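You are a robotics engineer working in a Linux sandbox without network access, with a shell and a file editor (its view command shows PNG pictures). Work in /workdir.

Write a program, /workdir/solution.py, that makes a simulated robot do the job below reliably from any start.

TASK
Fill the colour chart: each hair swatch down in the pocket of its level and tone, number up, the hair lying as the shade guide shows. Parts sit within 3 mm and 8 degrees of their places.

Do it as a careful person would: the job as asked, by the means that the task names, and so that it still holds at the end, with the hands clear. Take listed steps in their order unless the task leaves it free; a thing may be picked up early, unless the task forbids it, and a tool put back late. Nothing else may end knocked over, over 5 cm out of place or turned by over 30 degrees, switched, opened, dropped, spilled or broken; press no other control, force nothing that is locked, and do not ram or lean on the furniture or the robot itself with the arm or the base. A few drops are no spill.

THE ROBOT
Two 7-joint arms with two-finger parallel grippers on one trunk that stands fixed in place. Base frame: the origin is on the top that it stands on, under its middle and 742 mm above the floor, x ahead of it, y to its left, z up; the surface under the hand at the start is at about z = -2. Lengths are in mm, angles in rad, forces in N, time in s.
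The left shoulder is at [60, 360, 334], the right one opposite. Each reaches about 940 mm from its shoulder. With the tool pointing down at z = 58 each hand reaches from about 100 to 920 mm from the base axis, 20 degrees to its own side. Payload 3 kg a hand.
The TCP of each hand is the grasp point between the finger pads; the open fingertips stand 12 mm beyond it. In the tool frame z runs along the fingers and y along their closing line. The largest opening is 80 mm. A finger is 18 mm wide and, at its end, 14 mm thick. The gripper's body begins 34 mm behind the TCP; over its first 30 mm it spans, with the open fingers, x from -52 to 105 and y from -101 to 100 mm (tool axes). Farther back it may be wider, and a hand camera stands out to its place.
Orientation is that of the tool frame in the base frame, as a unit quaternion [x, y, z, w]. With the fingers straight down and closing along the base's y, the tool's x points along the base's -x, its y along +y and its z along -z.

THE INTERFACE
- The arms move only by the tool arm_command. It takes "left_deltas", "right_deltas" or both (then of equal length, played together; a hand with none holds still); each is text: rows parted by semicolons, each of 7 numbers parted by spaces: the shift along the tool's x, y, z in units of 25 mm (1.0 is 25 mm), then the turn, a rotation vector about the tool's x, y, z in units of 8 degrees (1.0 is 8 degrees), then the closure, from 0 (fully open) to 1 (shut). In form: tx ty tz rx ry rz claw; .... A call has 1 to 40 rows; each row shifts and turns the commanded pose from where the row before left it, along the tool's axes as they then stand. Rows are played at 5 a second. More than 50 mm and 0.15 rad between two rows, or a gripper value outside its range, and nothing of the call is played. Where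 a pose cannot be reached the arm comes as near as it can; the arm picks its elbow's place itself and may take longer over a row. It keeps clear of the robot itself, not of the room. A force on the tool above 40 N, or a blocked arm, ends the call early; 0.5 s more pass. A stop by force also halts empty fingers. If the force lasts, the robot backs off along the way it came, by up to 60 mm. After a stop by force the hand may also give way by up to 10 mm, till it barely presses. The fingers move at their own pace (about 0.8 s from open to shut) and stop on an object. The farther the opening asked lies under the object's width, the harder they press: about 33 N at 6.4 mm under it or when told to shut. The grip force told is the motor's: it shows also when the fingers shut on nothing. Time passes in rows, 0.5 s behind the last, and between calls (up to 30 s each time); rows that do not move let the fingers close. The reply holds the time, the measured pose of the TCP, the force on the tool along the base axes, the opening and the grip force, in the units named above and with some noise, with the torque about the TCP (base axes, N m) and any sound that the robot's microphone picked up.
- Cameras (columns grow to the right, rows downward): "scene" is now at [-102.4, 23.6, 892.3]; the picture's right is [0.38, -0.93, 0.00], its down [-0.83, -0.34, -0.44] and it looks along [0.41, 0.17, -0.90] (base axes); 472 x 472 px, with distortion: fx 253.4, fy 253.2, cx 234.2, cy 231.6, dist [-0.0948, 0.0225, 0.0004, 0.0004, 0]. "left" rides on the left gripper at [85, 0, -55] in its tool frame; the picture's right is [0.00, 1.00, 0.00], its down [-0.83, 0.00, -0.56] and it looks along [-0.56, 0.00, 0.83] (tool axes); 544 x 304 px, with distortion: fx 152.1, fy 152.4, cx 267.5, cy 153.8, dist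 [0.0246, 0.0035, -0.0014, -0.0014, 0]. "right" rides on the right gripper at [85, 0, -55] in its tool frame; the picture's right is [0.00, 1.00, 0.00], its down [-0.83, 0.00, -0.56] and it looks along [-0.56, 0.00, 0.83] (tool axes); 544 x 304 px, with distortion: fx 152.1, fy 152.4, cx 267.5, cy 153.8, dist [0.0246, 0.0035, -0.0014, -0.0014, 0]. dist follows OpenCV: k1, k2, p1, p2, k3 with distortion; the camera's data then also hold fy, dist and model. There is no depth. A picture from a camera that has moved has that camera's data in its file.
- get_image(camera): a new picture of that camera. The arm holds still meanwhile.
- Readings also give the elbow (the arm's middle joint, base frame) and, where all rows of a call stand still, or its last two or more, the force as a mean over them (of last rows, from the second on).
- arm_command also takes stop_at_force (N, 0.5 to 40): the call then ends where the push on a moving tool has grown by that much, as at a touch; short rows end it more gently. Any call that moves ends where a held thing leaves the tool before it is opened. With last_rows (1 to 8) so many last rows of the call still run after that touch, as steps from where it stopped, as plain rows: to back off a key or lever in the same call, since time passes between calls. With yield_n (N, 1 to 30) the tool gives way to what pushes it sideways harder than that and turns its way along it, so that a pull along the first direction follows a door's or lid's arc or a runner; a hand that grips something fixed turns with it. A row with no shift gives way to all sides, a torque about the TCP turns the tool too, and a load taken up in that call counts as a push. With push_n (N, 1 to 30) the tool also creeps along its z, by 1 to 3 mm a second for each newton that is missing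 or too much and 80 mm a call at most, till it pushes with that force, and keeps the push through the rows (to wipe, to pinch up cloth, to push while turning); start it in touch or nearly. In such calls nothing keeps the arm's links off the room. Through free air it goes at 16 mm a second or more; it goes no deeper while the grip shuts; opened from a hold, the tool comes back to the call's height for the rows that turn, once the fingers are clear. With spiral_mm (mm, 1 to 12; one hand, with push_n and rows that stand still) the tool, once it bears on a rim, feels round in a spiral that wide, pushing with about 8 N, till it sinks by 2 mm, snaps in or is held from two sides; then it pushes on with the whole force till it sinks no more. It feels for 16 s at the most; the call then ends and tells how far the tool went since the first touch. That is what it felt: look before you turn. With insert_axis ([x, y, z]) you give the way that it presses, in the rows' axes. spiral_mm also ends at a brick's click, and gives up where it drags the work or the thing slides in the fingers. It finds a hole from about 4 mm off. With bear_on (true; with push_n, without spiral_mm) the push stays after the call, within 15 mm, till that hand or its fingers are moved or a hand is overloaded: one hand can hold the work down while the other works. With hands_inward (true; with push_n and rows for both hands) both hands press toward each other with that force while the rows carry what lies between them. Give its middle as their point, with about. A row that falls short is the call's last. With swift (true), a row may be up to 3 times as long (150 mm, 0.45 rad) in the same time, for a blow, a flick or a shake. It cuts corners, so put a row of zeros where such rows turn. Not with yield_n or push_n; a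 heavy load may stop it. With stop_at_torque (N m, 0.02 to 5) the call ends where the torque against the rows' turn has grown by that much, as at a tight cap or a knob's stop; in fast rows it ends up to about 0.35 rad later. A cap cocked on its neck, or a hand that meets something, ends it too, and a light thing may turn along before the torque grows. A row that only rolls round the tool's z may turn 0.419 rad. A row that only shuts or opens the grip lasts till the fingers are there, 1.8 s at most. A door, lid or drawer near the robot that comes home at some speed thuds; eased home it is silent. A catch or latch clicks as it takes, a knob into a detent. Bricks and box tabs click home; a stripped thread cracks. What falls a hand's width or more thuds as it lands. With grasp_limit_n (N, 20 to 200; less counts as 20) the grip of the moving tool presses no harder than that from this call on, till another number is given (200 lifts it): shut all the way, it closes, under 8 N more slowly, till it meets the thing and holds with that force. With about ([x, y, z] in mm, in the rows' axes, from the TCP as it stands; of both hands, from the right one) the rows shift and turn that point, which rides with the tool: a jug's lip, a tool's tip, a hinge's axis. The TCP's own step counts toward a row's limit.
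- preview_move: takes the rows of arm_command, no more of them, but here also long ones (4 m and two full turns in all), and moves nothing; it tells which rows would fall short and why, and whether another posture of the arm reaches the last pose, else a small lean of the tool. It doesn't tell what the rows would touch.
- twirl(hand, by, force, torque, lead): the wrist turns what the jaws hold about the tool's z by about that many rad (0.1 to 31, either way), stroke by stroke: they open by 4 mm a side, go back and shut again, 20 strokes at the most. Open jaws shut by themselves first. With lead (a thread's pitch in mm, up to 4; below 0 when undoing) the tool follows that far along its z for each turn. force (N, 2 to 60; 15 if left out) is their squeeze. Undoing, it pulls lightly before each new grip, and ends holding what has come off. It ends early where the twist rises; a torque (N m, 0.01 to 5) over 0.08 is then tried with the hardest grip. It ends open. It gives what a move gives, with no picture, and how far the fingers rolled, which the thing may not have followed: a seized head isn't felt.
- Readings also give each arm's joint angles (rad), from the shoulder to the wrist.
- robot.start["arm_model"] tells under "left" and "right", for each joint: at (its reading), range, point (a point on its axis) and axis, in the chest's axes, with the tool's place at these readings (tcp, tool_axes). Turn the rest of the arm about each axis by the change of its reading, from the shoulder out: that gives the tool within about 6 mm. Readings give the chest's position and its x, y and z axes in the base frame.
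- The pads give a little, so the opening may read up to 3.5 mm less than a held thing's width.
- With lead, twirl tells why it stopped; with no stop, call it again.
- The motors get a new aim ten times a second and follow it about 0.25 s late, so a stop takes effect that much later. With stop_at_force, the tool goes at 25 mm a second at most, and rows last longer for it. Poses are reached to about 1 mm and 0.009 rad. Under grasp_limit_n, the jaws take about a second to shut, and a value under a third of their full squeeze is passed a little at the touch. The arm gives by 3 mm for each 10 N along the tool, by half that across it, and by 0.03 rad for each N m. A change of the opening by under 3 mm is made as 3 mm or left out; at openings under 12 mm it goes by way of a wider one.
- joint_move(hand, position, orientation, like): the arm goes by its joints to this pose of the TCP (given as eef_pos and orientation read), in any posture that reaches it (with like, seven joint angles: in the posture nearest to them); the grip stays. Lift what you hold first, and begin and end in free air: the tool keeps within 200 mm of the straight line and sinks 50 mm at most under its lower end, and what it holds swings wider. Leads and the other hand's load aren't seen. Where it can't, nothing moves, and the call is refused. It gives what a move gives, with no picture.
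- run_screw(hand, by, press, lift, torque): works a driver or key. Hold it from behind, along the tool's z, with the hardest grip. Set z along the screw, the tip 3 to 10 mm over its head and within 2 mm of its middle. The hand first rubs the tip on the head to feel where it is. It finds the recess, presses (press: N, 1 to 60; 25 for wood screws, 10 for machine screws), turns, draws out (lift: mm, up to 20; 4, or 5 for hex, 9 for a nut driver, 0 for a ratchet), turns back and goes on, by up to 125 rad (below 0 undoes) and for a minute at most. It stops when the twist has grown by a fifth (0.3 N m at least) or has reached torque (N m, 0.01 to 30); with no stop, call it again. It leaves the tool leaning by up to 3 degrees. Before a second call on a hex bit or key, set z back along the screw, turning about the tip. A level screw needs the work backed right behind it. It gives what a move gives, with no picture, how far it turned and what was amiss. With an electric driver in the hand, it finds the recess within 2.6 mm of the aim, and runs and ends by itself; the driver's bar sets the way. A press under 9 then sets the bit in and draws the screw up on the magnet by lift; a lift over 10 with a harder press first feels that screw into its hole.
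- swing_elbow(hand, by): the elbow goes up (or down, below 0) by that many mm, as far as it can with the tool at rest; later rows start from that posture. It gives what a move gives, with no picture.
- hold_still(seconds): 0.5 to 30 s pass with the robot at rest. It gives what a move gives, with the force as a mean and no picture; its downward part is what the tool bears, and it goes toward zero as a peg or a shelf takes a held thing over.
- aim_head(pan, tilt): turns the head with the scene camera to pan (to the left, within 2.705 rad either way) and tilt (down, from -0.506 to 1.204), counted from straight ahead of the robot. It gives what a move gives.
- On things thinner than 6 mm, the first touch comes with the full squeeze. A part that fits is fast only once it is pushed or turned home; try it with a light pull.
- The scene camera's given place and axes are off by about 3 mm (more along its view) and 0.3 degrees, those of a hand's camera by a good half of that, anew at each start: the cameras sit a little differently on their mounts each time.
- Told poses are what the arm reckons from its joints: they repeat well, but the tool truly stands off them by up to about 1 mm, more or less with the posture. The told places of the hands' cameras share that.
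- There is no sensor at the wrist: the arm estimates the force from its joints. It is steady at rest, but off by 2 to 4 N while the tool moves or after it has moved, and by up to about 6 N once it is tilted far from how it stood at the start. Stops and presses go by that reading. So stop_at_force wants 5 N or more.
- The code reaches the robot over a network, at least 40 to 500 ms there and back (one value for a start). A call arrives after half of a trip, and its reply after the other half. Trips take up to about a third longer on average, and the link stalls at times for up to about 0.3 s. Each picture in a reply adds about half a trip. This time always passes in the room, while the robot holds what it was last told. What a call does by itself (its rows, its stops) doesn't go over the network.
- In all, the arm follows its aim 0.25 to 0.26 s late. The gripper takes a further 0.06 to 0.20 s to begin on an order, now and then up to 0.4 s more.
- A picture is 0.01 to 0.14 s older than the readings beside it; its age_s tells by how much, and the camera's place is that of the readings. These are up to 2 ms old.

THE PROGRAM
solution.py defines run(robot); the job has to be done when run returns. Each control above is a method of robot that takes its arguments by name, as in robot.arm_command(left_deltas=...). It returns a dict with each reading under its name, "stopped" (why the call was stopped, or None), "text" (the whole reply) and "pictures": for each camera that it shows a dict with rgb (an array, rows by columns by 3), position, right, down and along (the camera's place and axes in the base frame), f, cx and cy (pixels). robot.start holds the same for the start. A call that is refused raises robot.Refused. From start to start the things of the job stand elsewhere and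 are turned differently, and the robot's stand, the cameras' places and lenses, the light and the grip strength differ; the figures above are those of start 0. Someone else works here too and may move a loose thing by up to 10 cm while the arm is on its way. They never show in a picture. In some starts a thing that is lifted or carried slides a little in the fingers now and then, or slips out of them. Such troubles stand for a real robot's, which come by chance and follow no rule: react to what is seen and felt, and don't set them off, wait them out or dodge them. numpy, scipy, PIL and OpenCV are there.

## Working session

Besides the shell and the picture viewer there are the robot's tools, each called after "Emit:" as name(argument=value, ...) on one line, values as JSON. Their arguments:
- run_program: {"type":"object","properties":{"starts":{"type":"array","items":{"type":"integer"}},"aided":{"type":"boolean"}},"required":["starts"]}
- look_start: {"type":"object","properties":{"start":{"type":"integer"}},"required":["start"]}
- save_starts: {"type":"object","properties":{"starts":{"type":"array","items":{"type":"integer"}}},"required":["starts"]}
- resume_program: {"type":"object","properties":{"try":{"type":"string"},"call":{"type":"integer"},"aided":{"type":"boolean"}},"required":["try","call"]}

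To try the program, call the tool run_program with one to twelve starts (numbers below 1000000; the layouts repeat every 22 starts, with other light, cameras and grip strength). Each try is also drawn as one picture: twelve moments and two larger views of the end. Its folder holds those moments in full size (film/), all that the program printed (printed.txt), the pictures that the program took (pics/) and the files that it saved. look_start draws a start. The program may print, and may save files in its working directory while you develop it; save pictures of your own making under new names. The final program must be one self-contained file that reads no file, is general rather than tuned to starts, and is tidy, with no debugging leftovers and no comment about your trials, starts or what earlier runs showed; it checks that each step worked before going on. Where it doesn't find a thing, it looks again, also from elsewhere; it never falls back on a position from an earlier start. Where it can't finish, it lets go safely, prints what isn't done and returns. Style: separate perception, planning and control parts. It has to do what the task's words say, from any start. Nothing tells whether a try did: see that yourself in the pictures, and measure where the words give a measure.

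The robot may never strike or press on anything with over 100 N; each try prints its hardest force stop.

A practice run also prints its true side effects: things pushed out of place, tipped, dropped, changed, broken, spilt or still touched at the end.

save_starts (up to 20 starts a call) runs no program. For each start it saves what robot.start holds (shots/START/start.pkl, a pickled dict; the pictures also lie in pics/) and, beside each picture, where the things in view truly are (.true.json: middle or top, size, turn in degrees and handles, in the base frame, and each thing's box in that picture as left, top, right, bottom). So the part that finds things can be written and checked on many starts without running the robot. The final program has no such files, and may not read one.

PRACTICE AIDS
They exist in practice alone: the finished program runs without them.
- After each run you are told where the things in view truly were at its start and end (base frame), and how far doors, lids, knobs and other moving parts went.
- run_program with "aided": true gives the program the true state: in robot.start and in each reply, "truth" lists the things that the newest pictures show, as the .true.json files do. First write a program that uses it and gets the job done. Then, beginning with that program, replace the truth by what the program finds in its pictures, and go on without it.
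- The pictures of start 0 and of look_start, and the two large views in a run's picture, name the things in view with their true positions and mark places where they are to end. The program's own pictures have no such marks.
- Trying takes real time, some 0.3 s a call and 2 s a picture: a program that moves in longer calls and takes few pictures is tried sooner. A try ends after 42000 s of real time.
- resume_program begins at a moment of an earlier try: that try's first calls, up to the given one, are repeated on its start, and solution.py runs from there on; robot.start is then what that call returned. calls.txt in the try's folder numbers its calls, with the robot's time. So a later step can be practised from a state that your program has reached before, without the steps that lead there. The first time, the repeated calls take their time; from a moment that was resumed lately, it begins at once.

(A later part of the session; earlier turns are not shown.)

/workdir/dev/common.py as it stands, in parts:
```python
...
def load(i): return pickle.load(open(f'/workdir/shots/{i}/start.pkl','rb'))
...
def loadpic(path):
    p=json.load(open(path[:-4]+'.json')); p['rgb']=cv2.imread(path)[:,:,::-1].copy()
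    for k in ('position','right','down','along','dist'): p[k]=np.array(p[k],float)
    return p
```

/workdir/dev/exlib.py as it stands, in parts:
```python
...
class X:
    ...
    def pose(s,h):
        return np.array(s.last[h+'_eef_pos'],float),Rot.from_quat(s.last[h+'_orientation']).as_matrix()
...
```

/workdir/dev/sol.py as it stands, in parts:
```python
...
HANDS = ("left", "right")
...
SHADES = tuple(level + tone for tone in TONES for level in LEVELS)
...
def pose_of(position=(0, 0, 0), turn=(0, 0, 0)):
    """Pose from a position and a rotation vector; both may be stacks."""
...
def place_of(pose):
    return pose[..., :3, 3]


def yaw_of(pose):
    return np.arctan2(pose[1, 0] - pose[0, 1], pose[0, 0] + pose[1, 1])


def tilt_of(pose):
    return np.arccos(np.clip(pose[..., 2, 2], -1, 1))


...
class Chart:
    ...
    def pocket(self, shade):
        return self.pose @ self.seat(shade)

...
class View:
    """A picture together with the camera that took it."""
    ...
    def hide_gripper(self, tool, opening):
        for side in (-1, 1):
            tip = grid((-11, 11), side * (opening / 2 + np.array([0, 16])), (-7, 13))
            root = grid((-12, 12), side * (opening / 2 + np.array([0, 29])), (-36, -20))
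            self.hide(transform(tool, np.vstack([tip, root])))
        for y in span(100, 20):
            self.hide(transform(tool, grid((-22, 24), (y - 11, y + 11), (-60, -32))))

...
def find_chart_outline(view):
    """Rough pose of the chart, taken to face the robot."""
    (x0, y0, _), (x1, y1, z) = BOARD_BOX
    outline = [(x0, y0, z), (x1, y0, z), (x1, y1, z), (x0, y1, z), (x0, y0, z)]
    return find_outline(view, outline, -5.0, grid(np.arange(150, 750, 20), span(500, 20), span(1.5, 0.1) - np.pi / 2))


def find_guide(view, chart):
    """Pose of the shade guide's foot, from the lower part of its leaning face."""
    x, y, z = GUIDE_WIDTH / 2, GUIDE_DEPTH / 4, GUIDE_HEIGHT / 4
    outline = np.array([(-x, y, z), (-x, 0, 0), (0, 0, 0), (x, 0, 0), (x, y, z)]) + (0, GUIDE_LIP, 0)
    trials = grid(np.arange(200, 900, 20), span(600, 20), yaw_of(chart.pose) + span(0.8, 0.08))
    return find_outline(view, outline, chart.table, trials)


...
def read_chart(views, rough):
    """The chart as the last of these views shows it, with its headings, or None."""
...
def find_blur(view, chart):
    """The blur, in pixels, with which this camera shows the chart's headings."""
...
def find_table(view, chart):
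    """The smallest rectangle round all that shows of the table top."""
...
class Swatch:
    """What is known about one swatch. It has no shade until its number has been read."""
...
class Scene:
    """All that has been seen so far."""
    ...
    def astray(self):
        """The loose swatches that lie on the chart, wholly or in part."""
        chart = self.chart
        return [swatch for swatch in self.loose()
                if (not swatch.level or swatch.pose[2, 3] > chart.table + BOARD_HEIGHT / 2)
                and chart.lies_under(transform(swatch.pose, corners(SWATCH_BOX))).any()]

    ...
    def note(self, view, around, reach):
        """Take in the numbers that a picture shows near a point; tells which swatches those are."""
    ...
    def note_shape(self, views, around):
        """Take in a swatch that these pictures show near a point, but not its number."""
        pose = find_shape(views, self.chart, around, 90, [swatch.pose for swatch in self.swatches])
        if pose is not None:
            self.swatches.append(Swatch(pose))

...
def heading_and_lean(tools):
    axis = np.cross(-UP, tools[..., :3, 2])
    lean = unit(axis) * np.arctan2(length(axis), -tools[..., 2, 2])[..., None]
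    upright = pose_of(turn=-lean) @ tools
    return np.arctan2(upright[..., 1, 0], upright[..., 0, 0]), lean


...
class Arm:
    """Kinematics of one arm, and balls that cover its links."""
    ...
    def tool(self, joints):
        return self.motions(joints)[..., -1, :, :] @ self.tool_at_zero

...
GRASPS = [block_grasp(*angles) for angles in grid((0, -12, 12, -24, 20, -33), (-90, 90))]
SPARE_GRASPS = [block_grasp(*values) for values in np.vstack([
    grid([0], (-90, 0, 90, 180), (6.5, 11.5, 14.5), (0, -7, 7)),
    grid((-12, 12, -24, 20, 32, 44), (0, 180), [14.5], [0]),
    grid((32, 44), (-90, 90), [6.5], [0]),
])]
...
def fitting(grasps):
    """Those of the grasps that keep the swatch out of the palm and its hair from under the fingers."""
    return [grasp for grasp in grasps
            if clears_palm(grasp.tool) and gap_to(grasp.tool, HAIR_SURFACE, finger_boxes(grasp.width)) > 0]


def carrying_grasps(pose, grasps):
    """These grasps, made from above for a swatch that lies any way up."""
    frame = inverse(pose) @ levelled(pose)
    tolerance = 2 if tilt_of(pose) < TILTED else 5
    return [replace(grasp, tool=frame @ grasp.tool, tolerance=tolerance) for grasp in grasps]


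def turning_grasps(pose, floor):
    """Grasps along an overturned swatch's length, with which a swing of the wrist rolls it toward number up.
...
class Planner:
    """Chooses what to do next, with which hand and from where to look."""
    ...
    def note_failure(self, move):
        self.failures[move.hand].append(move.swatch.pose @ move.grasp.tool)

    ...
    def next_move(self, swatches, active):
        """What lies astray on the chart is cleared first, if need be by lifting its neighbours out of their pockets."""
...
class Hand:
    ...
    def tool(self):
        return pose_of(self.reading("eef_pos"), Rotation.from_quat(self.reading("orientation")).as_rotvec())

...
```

```bash
cd /workdir/dev; cat rp.py; echo ------; cat tmp1.py; echo -----; cat dbg.py; echo ----; cat build.sh; ls; head -c 1500 ../runs/035_start2440/calls.txt; ls ../runs/035_start2440/pics | head -8
```

```text
from logs import *
import sol
d='/workdir/runs/030_start2331/pics/'
V=lambda n,**k:View(loadpic(d+n+'.png'),**k)
def tool_of(v):
    R=v.pose[:3,:3]@np.array([[0,1,0],[-.83,0,-.56],[-.56,0,.83]]);R=Rotation.from_matrix(R)
    return pose_of(place_of(v.pose)-R.apply((85,0,-55)),R.as_rotvec())
def H(n,blur=.8):
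    v=V(n,blur=blur);v.hide_gripper(tool_of(v),80);return v
s=V('000_scene');ch=read_chart([H('020_right')],find_chart_outline(s));B={'right':find_blur(H('020_right'),ch),'left':find_blur(H('013_left'),read_chart([H('013_left')],ch.pose))}
sc=Scene(find_table(s,ch),ch,find_guide(s,ch))
N=[f.split('/')[-1][:-4] for f in sorted(glob.glob(d+'*.png'))]
HH=lambda n:H(n,B[n[4:]])
if __name__=='__main__':
  print(place_of(ch.pose),B)
  for n in ('024_scene','025_left','026_right'): print(n,[np.array(x).reshape(-1,3)[:,:2].round().astype(int).tolist() for x in sc.spots(V(n))])
  for n in [n for n in N if 29<=int(n[:3])<=62]:
    v=HH(n);t=tool_of(v);p=transform(t,[(55,0,65)])[0];p[2]=ch.table+18
    print(n,' '.join('%s(%d,%d %.2f)'%(r.shade,*place_of(r.pose)[:2],r.scores.max()) for r in find_numbers(v,ch,p,170)));sc.note(v,p,170)
  print(sc.lacking(),set(SHADES)-{w.shade for w in sc.swatches})
------
from common import *
import glob,sys
d='/workdir/runs/'+sys.argv[1]
F=[f for f in sorted(glob.glob(d+'/pics/*.png'),key=lambda f:int(f.split('/')[-1].split('_')[0])) if '/000_' not in f]
C=[l.split() for l in open(d+'/calls.txt')];k=0;seq=''
for i,c in enumerate(C):
    if c[3]=='get_image':
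        p=loadpic(F[k]);k+=1
        R=np.column_stack([p['right'],p['down'],p['along']])@np.array([[0,1,0],[-.83,0,-.56],[-.56,0,.83]]);tcp=p['position']-R@(85,0,-55)
        if int(sys.argv[2])<=int(c[0])<=int(sys.argv[3]): print(seq,'|',c[0],F[k-1].split('/')[-1][:-4],tcp.round().astype(int).tolist())
        seq=''
    else: seq+=' %s%.1f'%(c[3][0],float(c[1])-float(C[i-1][1])) if c[3][0]=='a' else ' '+c[3][0]
-----


# ---- debug wrapper ----
import time, pickle, traceback
np.set_printoptions(suppress=True,precision=2,linewidth=220)
LOG=[];DBG={'truth':[]}
def _p(*a): print('%6.1f'%DBG['job'].hands['left'].readings['clock'],*a)
def _pp(P): return '%s %.1f'%(place_of(P).round(1),np.degrees(yaw_of(P)))+(' tilt %.0f'%np.degrees(tilt_of(P)) if tilt_of(P)>.02 else '')
def _wrap(cls,name,after=None,before=None):
    f=getattr(cls,name)
    def g(self,*a,**k):
        if before: before(self,*a,**k)
        r=f(self,*a,**k)
        if after: after(self,r,*a,**k)
        return r
    setattr(cls,name,g)
class _R:
    def __init__(s,r): s.r=r;s.start=r.start;s.Refused=r.Refused;s.n=0
    def __getattr__(s,k):
        f=getattr(s.r,k)
        def g(**a):
            r=f(**a);s.n+=1
            if k=='get_image':
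                DBG['truth']=r.get('truth',[]);c=a['camera'];j=DBG['job'];h=j.hands.get(c)
                LOG.append(dict(n=s.n,cam=c,truth=DBG['truth'],tool=h and h.tool,width=h and h.width,mount=h and h.mount,blur=h and h.blur,phase=DBG.get('phase'),chart=j.scene and j.scene.chart.pose,guide=j.scene and j.scene.guide,notes=[]))
            if k=='preview_move' and 'short' in r['text']: _p('   PREVIEW',r['text'][:170],'...',r['text'][-130:])
            if k=='arm_command' and (r['stopped'] or 'out of reach' in r['text']):
                h=[x for x in HANDS if x+'_deltas' in a][0];_p('   STOP #%d'%s.n,(r['stopped'] or r['text'][r['text'].index('out of reach'):])[:130],r[h+'_eef_pos'],r[h+'_ft_force'],r[h+'_gripper_width'])
            if 'spiral_mm' in a: _p('   SPIRAL',[x[-22:] for x in r['text'].split('\n') if 'first touch' in x])
            if k=='joint_move': _p('   posture',a['hand'],np.array(a['position']),DBG['job'].hands[a['hand']].joints[2],'->',r[a['hand']+'_joint angles'][2],round(a['like'][2],2),r['stopped'] or '')
            return r
        return g
def _move(self,m):
    DBG['phase']=m.kind;_p('#%d'%self.robot.n,m.kind.upper(),m.swatch.shade,m.hand,'cost %.1f'%m.cost,_pp(m.swatch.pose),'h%d p%d'%(np.degrees(heading_and_lean(m.grasp.tool)[0]).round(),np.degrees(np.arcsin(m.grasp.tool[2,0])).round()),'' if m.kind=='insert' else 'op%d turn%d '%(m.grasp.opening,np.degrees(m.grasp.turn))+_pp(m.target))
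for _k in ('insert','relay','slide'): _wrap(Job,_k,before=_move)
_wrap(Job,'look_at',before=lambda s,p,h=0,e=():(DBG.update(phase='look'),_p('#%d'%s.robot.n,'look',p.round(),h,len(e) or '')))
_wrap(Job,'search',before=lambda s:_p('SEARCH',s.scene.lacking()),after=lambda s,r:_p('search done',s.scene.lacking(),len(s.scene.swatches)))
_wrap(Job,'study_chart',lambda s,r,n:_p('chart',n,r,_pp(s.scene.chart.pose),s.scene.chart.levels,s.scene.chart.tones,'blur %.1f'%s.hands[n].blur,'mount',place_of(s.hands[n].mount),np.degrees(turn_between(np.eye(4),s.hands[n].mount))))
_wrap(Job,'find_scene',lambda s,r:_p('guide',_pp(s.scene.guide@shift(0,96.5)),[(t['centre'],t['yaw']) for l in LOG for t in l['truth'] if t['name']!='hair swatch'][:1]))
_wrap(Hand,'seat',lambda s,r,g,*a:_p('   seat',r,(place_of(s.tool)-place_of(g))@g[:3,:3],'F',s.reading('ft_force'),s.width))
_fn=find_numbers
def find_numbers(view,*a):
    t=time.time();R=_fn(view,*a);LOG[-1]['notes']+=[('read',r.pose,r.scores,r.sharpness) for r in R]
    _p('   read',' '.join('%s(%.2f/%.1f/%.1f)'%(r.shade,r.scores.max(),r.sharpness,-np.sort(r.evidence)[-2]) for r in R),'%.1fs'%(time.time()-t));return R
_fh=find_held
def find_held(view,tool,held,shade,*a):
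    P=tool@held;F=refine(P,(.5,3,3,.15,.01,.02),number_clues([view],shade));r=_fh(view,tool,held,shade,*a);LOG[-1]['notes'].append(('held',held,shade,r))
    _p('   held',place_of(inverse(P)@F),np.degrees(turn_between(P,F)),clue_scores(number_clues([view],shade),P),clue_scores(number_clues([view],shade),F),'' if r is held else 'LOST' if r is None else ('SLID',place_of(inverse(held)@r),np.degrees(turn_between(held,r))));return r
_fs=find_shape
def find_shape(*a):
    r=_fs(*a);_p('   SHAPE',None if r is None else _pp(r));LOG[-1]['notes'].append(('shape',r));return r
_wrap(Hand,'grip',lambda s,r,o,*a:o or _p('   grip',s.width))
_lp=locate_pocket
def locate_pocket(view,chart,shade,filled):
    r=_lp(view,chart,shade,filled);LOG[-1]['notes'].append(('pocket',r,shade,set(filled)));_p('   pocket',place_of(inverse(chart.pocket(shade))@r));return r
_wrap(Job,'__init__',lambda s,r,*a:DBG.update(job=s))
_run=run
def run(robot):
    t=time.process_time()
    try: _run(_R(robot))
    except Exception: print(traceback.format_exc())
    pickle.dump(LOG,open('log.pkl','wb'));print('cpu %.0f'%(time.process_time()-t),'pics',len(LOG));print(' '*2300+'.')
_wrap(Job,'trace',lambda s,r,*a:[_p('   TRUE',[(t['centre'],t['yaw'],t['tilt']) for t in T]) for T in [[t for t in DBG['truth'] if t['name']=='hair swatch' and t['tilt']>2]] if T])
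----
#!/bin/bash
# build.sh [debug]
cd /workdir/dev; cat src/[a-y]_*.py > sol.py
if [ -n "$1" ]; then cat sol.py "$@" > ../solution.py; else cp sol.py ../solution.py; fi
ba.py
ba2.py
build.sh
common.py
dbg.py
dropdata.py
ed.py
ev.sh
ex1.py
ex10.py
ex11.py
ex12.py
ex2.py
ex3.py
ex4.py
ex5.py
ex6.py
ex7.py
ex8.py
ex9.py
exlib.py
footfit.py
footfit2.py
gaps.py
glyphdata.pkl
glyphfit.py
hidden.py
key.py
lint.py
logs.py
meas.py
mont.py
padfit.py
rep.sh
rp.py
scenes.pkl
setup.py
sol.py
src
src_v1
src_v2
src_v3
src_v4
src_v5
src_v6
src_v7
t.py
t_cover.py
t_edge.py
t_hand.py
t_obl2.py
t_oblique.py
t_plan.py
t_scene.py
t_scene2.py
t_shape.py
t_shape2.py
t_shape3.py
t_shape4.py
t_turn.py
t_why.py
t_why2.py
t_why3.py
tmp1.py
tmp2.py
1 1.1 s preview_move
2 5.1 s arm_command
3 7.1 s joint_move
4 7.3 s preview_move
5 9.5 s arm_command
6 9.6 s get_image
7 10.2 s preview_move
8 12.6 s arm_command
9 14.8 s arm_command
10 14.9 s get_image
11 18.0 s get_image
12 19.6 s joint_move
13 20.9 s joint_move
14 22.2 s joint_move
15 23.8 s joint_move
16 23.9 s preview_move
17 26.9 s arm_command
18 28.8 s joint_move
19 29.6 s arm_command
20 30.5 s arm_command
21 31.3 s arm_command
22 32.4 s joint_move
23 34.2 s arm_command
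24 35.3 s joint_move
25 36.4 s joint_move
26 36.7 s preview_move
27 40.1 s arm_command
28 40.2 s get_image
29 43.8 s preview_move
30 47.2 s arm_command
31 47.3 s get_image
32 47.5 s get_image
33 47.7 s get_image
34 48.3 s preview_move
35 53.1 s arm_command
36 53.2 s get_image
37 54.7 s preview_move
38 56.6 s arm_command
39 56.7 s get_image
40 58.3 s preview_move
41 59.7 s arm_command
42 59.8 s get_image
43 61.4 s preview_move
44 63.0 s arm_command
45 63.1 s get_image
46 64.4 s preview_move
47 66.8 s arm_command
48 66.9 s get_image
49 69.5 s preview_move
50 71.9 s arm_command
51 72.0 s get_image
52 75.3 s joint_move
53 76.5 s joint_move
54 77.7 s joint_move
55 77.8 s preview_move
56 82.0 s arm_command
57 83.2 s joint_move
58 84.5 s joint_move
59 85.7 s arm_command
60 86.8 s joint_move
61 87.1 s preview_move
62 89.5 s arm_command
63 90.7 s joint_move
64 92.0 s joint_move
65 95.5 s arm_command
66 95.7 s get_image
67 97.1 s preview_move
68 98.9 s arm_command
69 99.0 s get_image
70 101.0 s preview_move
71 10000_left.json
000_left.png
000_right.json
000_right.png
000_scene.json
000_scene.png
007_left.json
007_left.png
```

```bash
cd /workdir/dev; python tmp1.py 035_start2440 60 901 | awk -F'[][]' '{split($2,a,", "); if ((a[1]<230 && a[2]>130 && a[2]<330) || $0 ~ /p p/) print}' | cut -c1-150 | head -110
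```

```text
 j j p a3.6 a0.9 j a1.8 j j p a2.3 j j a3.6 | 112 137_right [123, 196, 55]
 p a1.3 | 118 144_right [221, 160, 54]
 p p p a0.8 p a0.8 | 296 340_left [222, -238, 54]
 p a3.6 p p a7.5 | 348 396_left [139, -235, 59]
 p p p a0.8 p a0.9 | 358 406_left [221, -238, 55]
 p a4.8 | 400 450_right [128, 231, 65]
 a4.4 a1.0 a1.5 p a2.1 a3.9 a1.0 a1.4 | 409 460_right [196, 195, 66]
 p a3.4 | 412 463_right [172, 197, 55]
 p a0.8 | 415 466_right [198, 197, 55]
 j p a3.7 j a2.0 j j p a7.6 | 454 507_right [207, 318, 53]
 p a5.2 | 528 584_left [104, 233, 65]
 a2.9 a0.8 p a3.3 j a0.8 a0.9 a0.8 j a2.9 j p a8.7 a3.2 | 543 601_right [115, 197, 78]
 j j p a8.7 a3.0 j j a2.0 j j p p p a0.8 p a8.7 a3.3 | 561 620_right [117, 196, 77]
 j j p a8.7 a3.8 j j a2.0 j j p p p a0.8 p a8.7 a3.2 | 579 638_right [117, 196, 77]
 j j p a8.7 a3.4 j j a1.6 j j p p p a0.8 p a8.7 a3.2 | 597 657_right [116, 195, 75]
 j j p a8.7 a3.2 j j a1.8 j j p p p a0.8 p a8.7 a3.2 | 615 676_right [116, 196, 78]
 j j p a8.7 a3.0 j j a2.1 j j p p p a0.8 p a8.7 a3.2 | 633 695_right [115, 196, 77]
 j j p a8.7 a3.6 j j a1.6 j j p p p a0.8 p a8.7 a3.2 | 651 713_right [117, 193, 73]
 j j p a8.7 a3.4 j j a1.8 j j p p p a0.8 p a8.7 a3.2 | 669 732_right [115, 196, 78]
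 j j p a8.7 a3.6 j j a1.6 j j p p p a0.9 p a8.6 a3.3 | 687 751_right [116, 196, 77]
 j j p a8.7 a3.4 j j a1.6 j j p p p a0.8 p a8.7 a3.2 | 705 769_right [114, 193, 74]
 j j p a8.6 a3.1 j j a2.1 j j p p p a0.8 p a8.7 a3.2 | 723 788_right [113, 197, 79]
 j p a8.7 a3.4 j j a1.7 j j p p p a0.8 p a8.6 a3.3 | 740 805_right [116, 195, 77]
 j j p a8.7 a3.2 j j a1.9 j j p p p a0.8 p a8.6 a3.2 | 758 824_right [115, 195, 77]
 j j p a8.6 a3.1 j j a2.2 j j p p p a0.9 p a8.7 a3.2 | 776 843_right [116, 196, 76]
 j j p a8.7 a3.0 j j a2.2 j j p p p a0.8 p a8.7 a3.2 | 794 861_right [116, 195, 75]
 j j p a8.6 a3.4 j j a1.8 j j p p p a0.9 p a8.7 a3.2 | 812 880_right [115, 195, 76]
 p a0.8 | 815 883_right [115, 195, 76]
 p a8.7 a2.1 | 829 897_right [115, 195, 75]
 p a8.6 a2.1 | 843 912_right [116, 195, 75]
 p a8.7 a2.0 | 857 926_right [116, 196, 76]
 p a8.6 a2.1 | 871 940_right [115, 195, 76]
 p a8.7 a2.0 | 885 955_right [116, 196, 75]
```

```bash
cd /workdir/dev; python tmp1.py 035_start2437 330 621 | cut -c1-110 | sed -n 1,75p; cat setup.py; cat t_plan.py; cat src/a_geometry.py | sed -n 1,75p
```

```text
 p a2.8 | 330 374_right [398, -87, 93]
 p a3.0 | 333 377_right [145, 231, 67]
 a4.2 a1.4 a1.4 p a3.2 a3.6 a1.2 a1.4 | 342 387_right [306, 169, 68]
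 p a3.4 | 345 390_right [353, 125, 59]
 p a1.0 | 348 393_right [308, 170, 60]
 a4.1 a1.0 a1.5 p a2.8 | 354 399_right [234, -125, 58]
 a2.4 a0.8 a0.8 a0.8 a2.1 a1.4 a1.2 | 362 407_right [235, -125, 60]
 j j j p a3.4 j j a1.0 j p a5.8 | 374 420_left [209, -329, 60]
 a4.7 a1.0 a1.4 p a3.4 a3.3 a1.0 a1.4 | 383 430_left [248, -205, 64]
 j j p a6.2 | 388 435_left [194, -146, 60]
 p a1.2 | 391 438_left [248, -201, 59]
 a4.1 a1.2 a1.4 p a7.4 | 397 444_left [372, -32, 59]
 a3.0 a0.8 a0.8 a0.8 a1.9 a1.4 a1.2 | 405 453_left [371, -31, 55]
 p a1.7 | 408 456_left [504, 16, 90]
 p a2.0 | 411 459_left [298, -35, 90]
 p a1.6 | 414 462_left [438, -78, 90]
 p a1.3 | 417 465_left [494, -27, 90]
 p a5.0 | 420 468_left [457, -35, 90]
 p a1.9 | 423 471_left [456, -140, 90]
 p a2.8 | 426 475_left [377, 35, 92]
 p a5.4 j j | 431 480_scene [-86, 2, 794]
 | 432 481_left [368, 391, 494]
 | 433 482_right [368, -390, 495]
 p a4.1 | 436 485_right [495, -9, 80]
 p a4.0 p a2.2 j j a3.6 | 444 493_left [220, -229, 56]
 p a2.2 | 447 496_left [209, -417, 79]
 p a6.4 j p a2.3 j j a3.5 | 456 506_right [221, 228, 56]
 p a2.2 | 459 509_right [210, 415, 78]
 p a4.2 | 462 512_right [152, 34, 175]
 p a1.4 | 465 515_right [252, 81, 100]
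 p a2.4 | 468 518_right [311, 113, 100]
 p a3.4 | 471 521_right [216, 163, 101]
 p a2.3 | 474 524_right [270, -41, 100]
 p a5.4 | 477 527_right [214, -577, 137]
 p a3.4 p a3.8 | 482 533_left [335, 49, 100]
 p a3.4 | 485 536_left [385, 30, 100]
 p a4.2 | 488 539_left [345, -41, 100]
 p a3.4 | 491 542_left [179, -26, 101]
 p a2.2 | 494 545_left [357, -216, 175]
 j j j p a2.8 | 500 552_left [449, -79, 79]
 p a0.8 | 503 555_left [449, -78, 90]
 p a2.4 | 506 558_left [415, -137, 90]
 p a4.2 | 509 561_left [462, -137, 91]
 p a2.2 | 512 564_left [427, 80, 93]
 p a1.5 | 515 567_left [383, -15, 91]
 p a1.8 | 518 570_left [177, -65, 91]
 p a1.7 | 521 573_left [316, -108, 90]
 p a1.4 | 524 576_left [419, -59, 90]
 p a2.4 | 527 580_left [359, -91, 90]
 p a3.5 | 530 583_left [455, -141, 90]
 p a2.1 | 533 586_left [456, 89, 90]
 p a1.4 | 536 589_left [374, 17, 90]
 p a1.8 | 539 592_left [168, -32, 90]
 p a1.4 | 542 595_left [239, -124, 90]
 p a2.5 | 545 598_left [410, -26, 90]
 p a3.1 | 548 601_left [343, -25, 89]
 p a3.4 | 551 604_left [401, -116, 90]
 p a2.4 | 554 608_left [455, 89, 89]
 p a1.7 | 557 611_left [375, 17, 90]
 p a2.1 | 560 614_left [168, -33, 90]
 p a1.4 | 563 617_left [239, -123, 91]
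 p a2.0 | 566 620_left [410, -26, 90]
 p a3.5 | 569 623_left [358, -47, 90]
 p a4.2 | 572 626_left [401, -114, 90]
 p a2.2 | 575 629_left [455, 89, 90]
 p a1.5 | 578 632_left [374, 17, 90]
 p a1.8 | 581 635_left [168, -33, 91]
 p a1.4 | 584 639_left [239, -124, 90]
 p a1.9 | 587 642_left [411, -25, 90]
 p a2.5 | 590 645_left [344, -28, 90]
 p a3.4 | 593 648_left [399, 64, 90]
 p a2.4 | 596 651_left [455, -140, 90]
 p a1.6 | 599 654_left [374, 18, 91]
 p a1.9 | 602 657_left [168, -34, 90]
 p a1.4 | 605 660_left [239, -123, 90]
from common import load,truth,pickle,loadpic
from sol import *
import time,sys
np.set_printoptions(suppress=True,precision=2,linewidth=200)
S=pickle.load(open('/workdir/dev/scenes.pkl','rb'))
def desc(g): 
    h,l=heading_and_lean(g.tool);return 'h%d pitch %d'%(round(np.degrees(h)),round(np.degrees(np.arcsin(g.tool[2,0]))))
def setup(i):
    s=load(i);c,g,o=S[i];ch=Chart(c);chest=pose_of(s['chest position'])
    arms={h:Arm(s['arm_model'][h],chest) for h in HANDS};sc=Scene(Table(*o),ch,g);pl=Planner(arms,sc)
    P=[level_pose(*t['centre'][:2],c[2,3],np.radians(t['yaw']))@shift(0,20) for t in truth(i) if t['name']=='hair swatch']
    perm=np.random.default_rng(i).permutation(16)
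    sc.swatches=[Swatch(p,np.eye(16)[k]) for p,k in zip(P,perm)]
    return sc,pl
def only(sc,x,y):
    sc.swatches=[min(sc.swatches,key=lambda w:length(place_of(w.pose)[:2]-(x,y)))];return sc.swatches[0]
from common import load,truth,pickle
from sol import *
import time,sys
np.set_printoptions(suppress=True,precision=2,linewidth=200)
rng=np.random.default_rng(0);S=pickle.load(open('scenes.pkl','rb'));n=collections.Counter()
def desc(g): 
    h,l=heading_and_lean(g.tool);return 'h%d pitch %d'%(round(np.degrees(h)),round(np.degrees(np.arcsin(g.tool[2,0]))))
for i in map(int,sys.argv[1:]):
    s=load(i);c,g,o=S[i];ch=Chart(c);chest=pose_of(s['chest position']);t0=time.time()
    arms={h:Arm(s['arm_model'][h],chest) for h in HANDS};sc=Scene(Table(*o),ch,g);pl=Planner(arms,sc)
    P=[level_pose(*t['centre'][:2],c[2,3],np.radians(t['yaw']))@shift(0,20) for t in truth(i) if t['name']=='hair swatch']
    perm=np.random.default_rng(i).permutation(16)
    sc.swatches=[Swatch(p,np.eye(16)[k]) for p,k in zip(P,perm)]
    tools={h:pose_of(s[h+'_eef_pos'],Rotation.from_quat(s[h+'_orientation']).as_rotvec()) for h in HANDS};J={h:np.array(s[h+'_joint angles']) for h in HANDS};rows=[0]
    def go(h,goal,op,sw=None,held=None):
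        t=time.time();r=next(routes(pl.room(h,sw,J[other_hand(h)]),tools[h],J[h],goal,op,held),None)
        if r is None or time.time()-t>2: print('    ROUTE',r is not None,h,place_of(tools[h]),place_of(goal),'%.1fs'%(time.time()-t))
        if r is not None:
            r,q=r;rows[0]+=len(r);n['elbow']+=safe_stretch(pl.room(h,sw,J[other_hand(h)]),J[h],r,q)<len(r)-1
            for a,b in zip(r,r[1:]): assert length(turn_between(a,b))<.149
            if held is not None and r[:,2,3].max()>c[2,3]+90: print('    high carry',r[:,2,3].max().round())
        tools[h]=goal;J[h]=arms[h].solve(goal[None])[0][0]
    for h in HANDS: go(h,pl.rests[h],80)
    for sw in sc.swatches:
        if not pl.outlooks(place_of(sw.pose)+18*UP,65,tools): print('no outlook',place_of(sw.pose))
    act=None
    for k in range(28):
        if not sc.loose():break
        m=pl.next_move(sc.swatches,act);n[m.kind]+=1
        if m.kind is None: print('   STUCK',[(place_of(w.pose).round(),np.degrees(yaw_of(w.pose)).round()) for w in sc.loose()]);break
        if m.cost>EASY or m.kind!='insert': print('  ',m.kind,m.hand,'%.1f'%m.cost,place_of(m.swatch.pose)[:2].round(),np.degrees(yaw_of(m.swatch.pose)).round(),desc(m.grasp),m.grasp.opening,'y%d z%d'%tuple(m.grasp.tool[1:3,3]),(place_of(m.target)-place_of(m.swatch.pose))[:2].round(),'INTR'*int(pl.room(m.hand).intrusion((m.swatch.pose@m.grasp.tool)[None])[0]>0))
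        if act and act!=m.hand: go(act,pl.rests[act],32)
        act=m.hand;go(act,moved(m.swatch.pose@m.grasp.tool,LIFT*UP),32)
        goal=moved(m.target@m.grasp.tool,(LIFT-10*(m.kind=='insert'))*UP)
        if m.kind in('push','drag','tug'): tools[act]=goal;J[act]=arms[act].solve(goal[None])[0][0]
        else: go(act,goal,20,m.swatch,inverse(m.grasp.tool))
        m.swatch.pose=m.target
        for _ in range(20*(m.kind=='push')):
            P=m.target@level_pose(*rng.normal(0,6,2)-(0,10),0,rng.normal(0,.5))@shift(y=10)
            if pl.room(act,m.swatch).ground_slack(P[None])[0]>0: m.swatch.pose=P;break
    print('L',i,'moves',k,'rows',rows,'%.0fs'%(time.time()-t0),flush=True)
print(n)
"""Fill the colour chart: every hair swatch into the pocket of its level and tone.

The head camera finds the table, the chart and the shade guide; the hand cameras read the
chart's headings and the swatches' numbers. Each swatch is taken by its block and pressed
into its pocket, number up and the hair toward the chart's level edge, as the guide shows.
One that lies in a tight place, or has fallen over, is first slid, moved or turned.

Parts of this file: geometry, perception, planning, control and the job itself.
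Poses are 4 x 4 matrices in the base frame; lengths are in mm and angles in rad.
Table, chart, guide and swatch frames have x to the right of their print, y away from
the reader and z up. A swatch's origin is under the middle of its block, and its
hair points along -y.
"""
import collections
import contextlib
import functools
import itertools
from dataclasses import dataclass, replace

import cv2
import numpy as np
from scipy import ndimage
from scipy.optimize import least_squares, linear_sum_assignment
from scipy.sparse.csgraph import dijkstra
from scipy.spatial.transform import Rotation

# ----------------------------------------------------------------------------
# Geometry
# ----------------------------------------------------------------------------

HANDS = ("left", "right")
LEVELS = ("4", "6", "8", "10")
TONES = (".1", ".3", ".4", ".6")
SHADES = tuple(level + tone for tone in TONES for level in LEVELS)

BLOCK_WIDTH, BLOCK_DEPTH, BLOCK_HEIGHT = 20.0, 16.0, 18.0
BLOCK_BOX = ((-10, -8, 0), (10, 8, BLOCK_HEIGHT))
HAIR_BOX = ((-12.5, -48, 0), (12.5, -8, 14))
SWATCH_BOX = ((-10, -46, 0), (10, 8, BLOCK_HEIGHT))
BLOCK_MIDDLE = np.array([0, 0, BLOCK_HEIGHT / 2])
# Elliptic sections of the hair: y, height of the middle, half width and half thickness.
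HAIR_SECTIONS = np.array([
    (-9, 11, 7, 3), (-18, 10.5, 8.8, 2.8), (-27, 8.5, 10.5, 2.4), (-36, 6, 11.7, 2), (-45, 3, 12.3, 1.4),
])

BOARD_HEIGHT, RIM_HEIGHT = 10.0, 5.0
COLUMN_X = 46.0 * np.array([-1.5, -0.5, 0.5, 1.5])
ROW_Y = 69.0 * np.array([1.5, 0.5, -0.5, -1.5])
BOARD_BOX = ((-148.5, -181, 0), (104, 122.5, BOARD_HEIGHT))
TABS_BOX = ((-167, -26, 0), (122, -4, 5))

GUIDE_WIDTH, GUIDE_DEPTH, GUIDE_HEIGHT = 420.0, 193.0, 265.0
GUIDE_BOX = ((-GUIDE_WIDTH / 2, 0, 0), (GUIDE_WIDTH / 2, GUIDE_DEPTH, GUIDE_HEIGHT))

SIDE_GAP, DESK_CLUTTER = 35.0, 250.0

FINGERTIP = 12.4
FULL_OPENING = 80.0
CAMERA_PLACE = (85.0, 0.0, -55.0)
ARM_PLATES = (((-110, 255, -15), (165, 465, 0)), ((-110, -465, -15), (165, -255, 0)))
POST_FOOT_BOX = ((-55, -55, 0), (55, 55, 55))
POST_PLATE = ((-120, -28, 87), (87, 28, 105))

UP = np.array([0.0, 0.0, 1.0])


def other_hand(hand):
    return HANDS[1 - HANDS.index(hand)]


def pose_of(position=(0, 0, 0), turn=(0, 0, 0)):
    """Pose from a position and a rotation vector; both may be stacks."""
    position, turn = np.broadcast_arrays(np.asarray(position, float), np.asarray(turn, float))
    stack = position.shape[:-1]
    pose = np.zeros(stack + (4, 4))
```

```bash
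cd /workdir/dev; cat mont.py; d=../runs/035_start2437/pics; python mont.py 1 2 $d/465_left.png $d/468_left.png $d/485_right.png $d/586_left.png $d/598_left.png $d/648_left.png; python tmp1.py 035_start2437 1 330 | cut -c1-110 | grep -n -B3 -A22 '\[5[01][0-9], -[123][0-9], \|\[49[0-9], -[123][0-9], ' | tail -60
```

```text
import sys,cv2,numpy as np
# mont.py scale cols files...  (hand pictures turned upright)
s=float(sys.argv[1]);n=int(sys.argv[2]);ims=[]
for f in sys.argv[3:]:
    im=cv2.imread(f)
    if im.shape[:2]==(304,544): im=im[::-1,::-1]
    im=cv2.resize(im,None,fx=s,fy=s,interpolation=cv2.INTER_CUBIC if s>=1 else cv2.INTER_AREA)
    cv2.putText(im,f.split('/')[-1][:-4],(3,14),0,0.5,(0,0,255),1); ims.append(im)
H=max(i.shape[0] for i in ims);W=max(i.shape[1] for i in ims)
ims=[cv2.copyMakeBorder(i,0,H-i.shape[0],0,W-i.shape[1],0) for i in ims]
while len(ims)%n: ims.append(ims[0]*0)
cv2.imwrite('/workdir/tmp/m.png',np.vstack([np.hstack(ims[i:i+n]) for i in range(0,len(ims),n)]))
67- a4.1 a1.2 a1.4 p a2.3 | 303 345_right [301, 15, 59]
68- a2.7 a1.8 a1.4 a1.3 | 308 350_right [301, 15, 56]
69- p a2.0 | 311 354_right [537, -15, 67]
70: p a1.0 | 314 357_right [496, -25, 67]
71: a4.1 a1.0 a1.3 a0.8 p a1.2 | 321 364_right [516, -25, 90]
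72- p a5.2 | 324 367_right [479, -17, 91]
73- p a1.8 | 327 370_right [476, 89, 91]
74- p a2.8 | 330 374_right [398, -87, 93]
```

View /workdir/tmp/m.png

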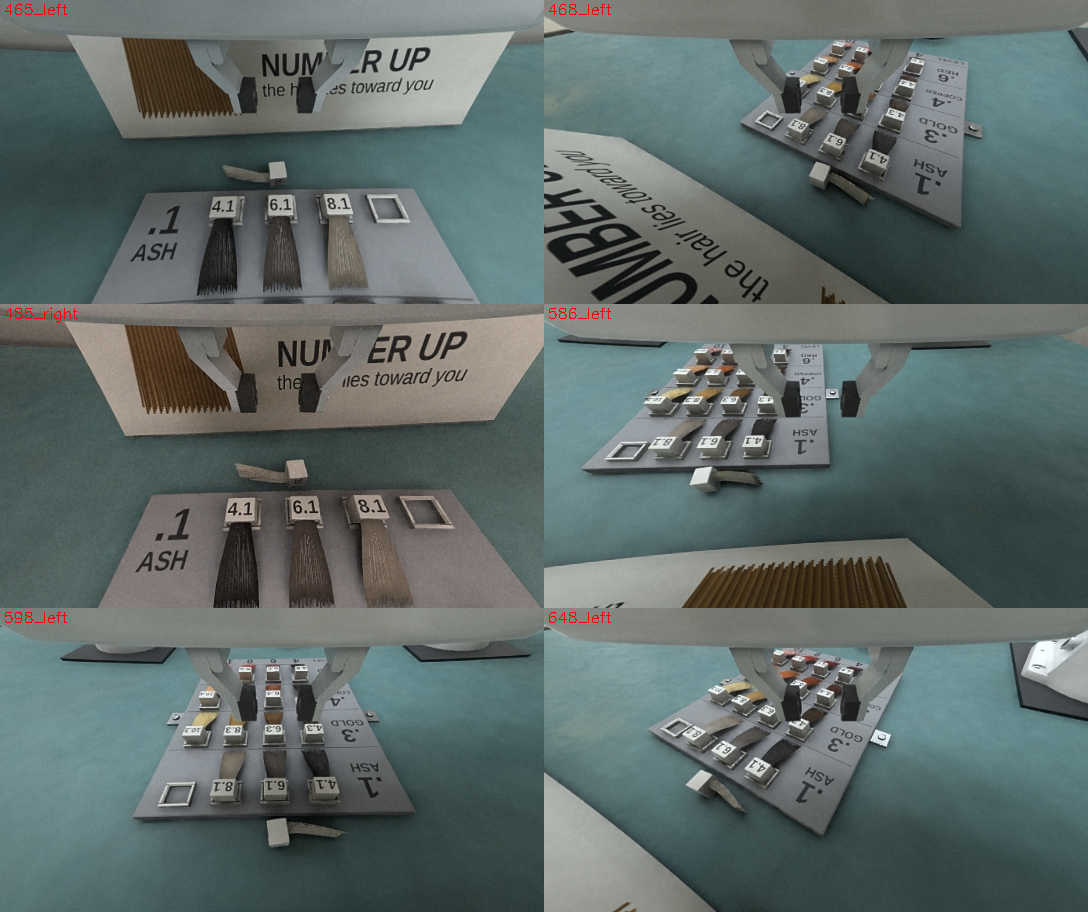

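```bash
cd /workdir/dev; cat > rp2.py <<'EOF'
from common import loadpic,load
from sol import *
import glob,time,sys
np.set_printoptions(suppress=True,precision=2,linewidth=200)
def desc(g):
    h,l=heading_and_lean(g.tool);return 'h%d p%d op%d t%d at%s'%(round(np.degrees(h)),round(np.degrees(np.arcsin(g.tool[2,0]))),g.opening,np.degrees(g.turn),place_of(g.tool).round())
def tool_of(v):
    R=v.pose[:3,:3]@np.array([[0,1,0],[-.83,0,-.56],[-.56,0,.83]]);R=Rotation.from_matrix(R)
    return pose_of(place_of(v.pose)-R.apply((85,0,-55)),R.as_rotvec())
class Replay:
    def __init__(s,run,layout):
        s.d='/workdir/runs/%s/pics/'%run
        s.N=sorted([f.split('/')[-1][:-4] for f in glob.glob(s.d+'*.png')],key=lambda n:int(n.split('_')[0]))
        sv=s.V('000_scene');rough=find_chart_outline(sv);s.B={}
        for n in s.N[3:12]:
            if 'scene' in n: break
            ch=read_chart([s.H(n)],rough)
            if ch: s.B[n.split('_')[1]]=find_blur(s.H(n),ch);s.ch=ch
        s.sc=Scene(find_table(sv,s.ch),s.ch,find_guide(sv,s.ch));st=load(layout)
        s.arms={h:Arm(st['arm_model'][h],pose_of(st['chest position'])) for h in HANDS};s.pl=Planner(s.arms,s.sc)
    def V(s,n,**k): return View(loadpic(s.d+n+'.png'),**k)
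    def H(s,n,w=80):
        v=s.V(n,blur=s.B.get(n.split('_')[1],.8));v.hide_gripper(tool_of(v),w);return v
    def fill(s,but): s.sc.swatches=[Swatch(s.ch.pocket(x),np.eye(16)[i]) for i,x in enumerate(SHADES) if x!=but]
EOF
cat > tmp3.py <<'EOF'
from rp2 import *
r=Replay('035_start2437',17);r.fill('10.1');sc,pl=r.sc,r.pl
sc.note_shape([r.H(n,32) for n in ('364_right','367_right','370_right','374_right')],np.array([496,-25,10]))
w=sc.swatches[-1];print(w,place_of(w.pose),np.degrees(tilt_of(w.pose)),'astray',w in sc.astray(),'guide',place_of(sc.guide),'chart',place_of(sc.chart.pose))
print(pl.next_move(sc.swatches,None).kind,len(fitting(turning_grasps(w.pose,sc.chart.table))),len(fitting(carrying_grasps(w.pose,GRASPS+SPARE_GRASPS))))
r=Replay('035_start2440',20);r.fill('8.1');sc,pl=r.sc,r.pl
print('rests',{h:place_of(pl.rests[h]) for h in HANDS},'chart',place_of(sc.chart.pose))
sc.note(r.H('601_right'),np.array([80,253,10]),60);w=sc.swatches[-1];print(w,place_of(w.pose),np.degrees(yaw_of(w.pose)))
for k in range(14):
    m=pl.next_move(sc.swatches,None);print(m.kind,m.hand,'%.1f'%m.cost,desc(m.grasp),(place_of(m.target)-place_of(w.pose)).round());pl.note_failure(m)
EOF
python tmp3.py; python tmp1.py 035_start2440 505 545; for r in ../runs/020_start42 ../runs/028_start2220; do grep -n 'TUG\|DRAG\|PUSH\|RELAY\|PREVIEW' $r/printed.txt | cut -c1-260 | tail -8; done
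```

```text
an overturned swatch [485.33 -24.57   6.54] 93.12964140385036 astray False guide [527.12 -44.88  -2.83] chart [335.16 -56.32  -2.83]
None 2 34
rests {'left': array([368.45, 390.65, 493.9 ]), 'right': array([ 368.45, -391.25,  493.9 ])} chart [343.89 -65.11  -8.7 ]
swatch 8.1 [ 79.95 253.3   -8.73] -71.16102885081908
drag left 18.1 h150 p52 op80 t0 at[27. 19. 28.] [ 81. -40.   0.]
drag left 18.9 h180 p52 op80 t0 at[  4. -70.  27.] [ 88. -17.   0.]
drag left 19.9 h150 p52 op80 t0 at[27. 19. 28.] [ 81. -40.   0.]
drag left 20.7 h180 p52 op80 t0 at[  4. -70.  27.] [ 88. -17.   0.]
drag left 21.6 h150 p52 op80 t0 at[27. 19. 28.] [ 81. -40.   0.]
drag left 22.4 h180 p52 op80 t0 at[  4. -70.  27.] [ 88. -17.   0.]
drag left 23.4 h150 p52 op80 t0 at[27. 19. 28.] [ 81. -40.   0.]
drag left 24.2 h180 p52 op80 t0 at[  4. -70.  27.] [ 88. -17.   0.]
drag left 25.1 h150 p52 op80 t0 at[27. 19. 28.] [ 81. -40.   0.]
drag left 25.9 h180 p52 op80 t0 at[  4. -70.  27.] [ 88. -17.   0.]
drag left 26.9 h150 p52 op80 t0 at[27. 19. 28.] [ 81. -40.   0.]
drag left 27.7 h180 p52 op80 t0 at[  4. -70.  27.] [ 88. -17.   0.]
drag left 28.6 h150 p52 op80 t0 at[27. 19. 28.] [ 81. -40.   0.]
drag left 29.4 h180 p52 op80 t0 at[  4. -70.  27.] [ 88. -17.   0.]
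 p a4.1 a3.6 a5.5 a0.8 a1.4 | 506 561_left [251, -250, 53]
 p a3.7 | 509 564_left [293, -253, 77]
 p a4.5 | 512 568_left [227, -249, 56]
 a4.7 a1.2 a1.4 p a5.0 | 518 574_left [457, -115, 56]
 a2.8 a0.8 a0.8 a2.0 a1.5 a1.2 | 525 581_left [457, -113, 53]
 p a5.2 | 528 584_left [104, 233, 65]
 a2.9 a0.8 p a3.3 j a0.8 a0.9 a0.8 j a2.9 j p a8.7 a3.2 | 543 601_right [115, 197, 78]
184: 623.2 #354 RELAY 6.4 right cost 7.6 [126.7 233.9  -7.2] 127.0 h180 p-24 op32 turn0 [195.5 198.3  -7.3] 90.0
200: 692.9    PREVIEW left hand would fall short: row 32 (row 32: the arm would meet the robot's body; short by 3.0 mm and 0.017 rad; no clear posture reaches the last pose from here; it does  ... no clear posture reaches the last pose from here; it does with 
201: 692.9    PREVIEW left hand would fall short: row 33 (row 33: the arm would meet the robot's body; short by 3.0 mm and 0.017 rad; no clear posture reaches the last pose from here; it does  ... no clear posture reaches the last pose from here; it does with 
202: 692.9    PREVIEW left hand would fall short: row 33 (row 33: the arm would meet the robot's body; short by 3.0 mm and 0.017 rad; no clear posture reaches the last pose from here; it does  ... no clear posture reaches the last pose from here; it does with 
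206: 701.2 #391 TUG 4.4 right cost 8.9 [188.8 323.4  -7.6] 78.4 h-90 p-26 op40 turn0 [256.1 263.7  -7.6] 78.4
227: 790.6 #433 PUSH 10.1 left cost 9.6 [ 138.3 -238.5   -7.9] 110.6 h-30 p-15 op80 turn0 [ 227.1 -253.3   -7.9] 110.6
244: 861.8 #469 DRAG 8.1 left cost 18.2 [ 80.  253.7  -6.6] -70.7 h150 p52 op80 turn0 [148.2 195.   -6.6] -70.7
250: 886.0 #479 RELAY 8.1 right cost 6.4 [116.4 226.2  -7.5] -66.9 h0 p-24 op32 turn0 [208.4 173.1  -7.3] 45.0
222: 820.4 #414 RELAY 6.4 right cost 7.6 [127.6 234.3  -9. ] 126.8 h180 p-24 op32 turn0 [196.6 198.8  -8.9] 90.0
240: 914.1    PREVIEW left hand would fall short: row 25 (row 25: the arm would meet the robot's body; short by 3.0 mm and 0.07 rad; no clear posture reaches the last pose from here; it does w ... no clear posture reaches the last pose from here; it does with 
241: 914.1    PREVIEW left hand would fall short: row 26 (row 26: the arm would meet the robot's body; short by 3.0 mm and 0.07 rad; no clear posture reaches the last pose from here; it does w ... no clear posture reaches the last pose from here; it does with 
242: 914.1    PREVIEW left hand would fall short: row 26 (row 26: the arm would meet the robot's body; short by 3.0 mm and 0.07 rad; no clear posture reaches the last pose from here; it does w ... no clear posture reaches the last pose from here; it does with 
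246: 920.9 #457 TUG 4.4 right cost 8.8 [190.  323.8  -9.1] 78.2 h-90 p-26 op40 turn0 [278.1 305.4  -9.1] 78.2
269:1034.8 #502 PUSH 10.1 left cost 9.6 [ 139.1 -238.2   -9.6] 110.5 h-30 p-15 op80 turn0 [ 227.8 -253.1   -9.6] 110.5
292:1140.4 #546 DRAG 8.1 left cost 18.5 [ 80.7 254.1  -9. ] -70.8 h150 p52 op80 turn0 [148.9 195.3  -9. ] -70.8
296:1161.2 #553 RELAY 8.1 right cost 5.4 [147.3 196.6  -8.9] -68.1 h0 p-12 op32 turn0 [197.2 191.9  -8.9] -90.0
```

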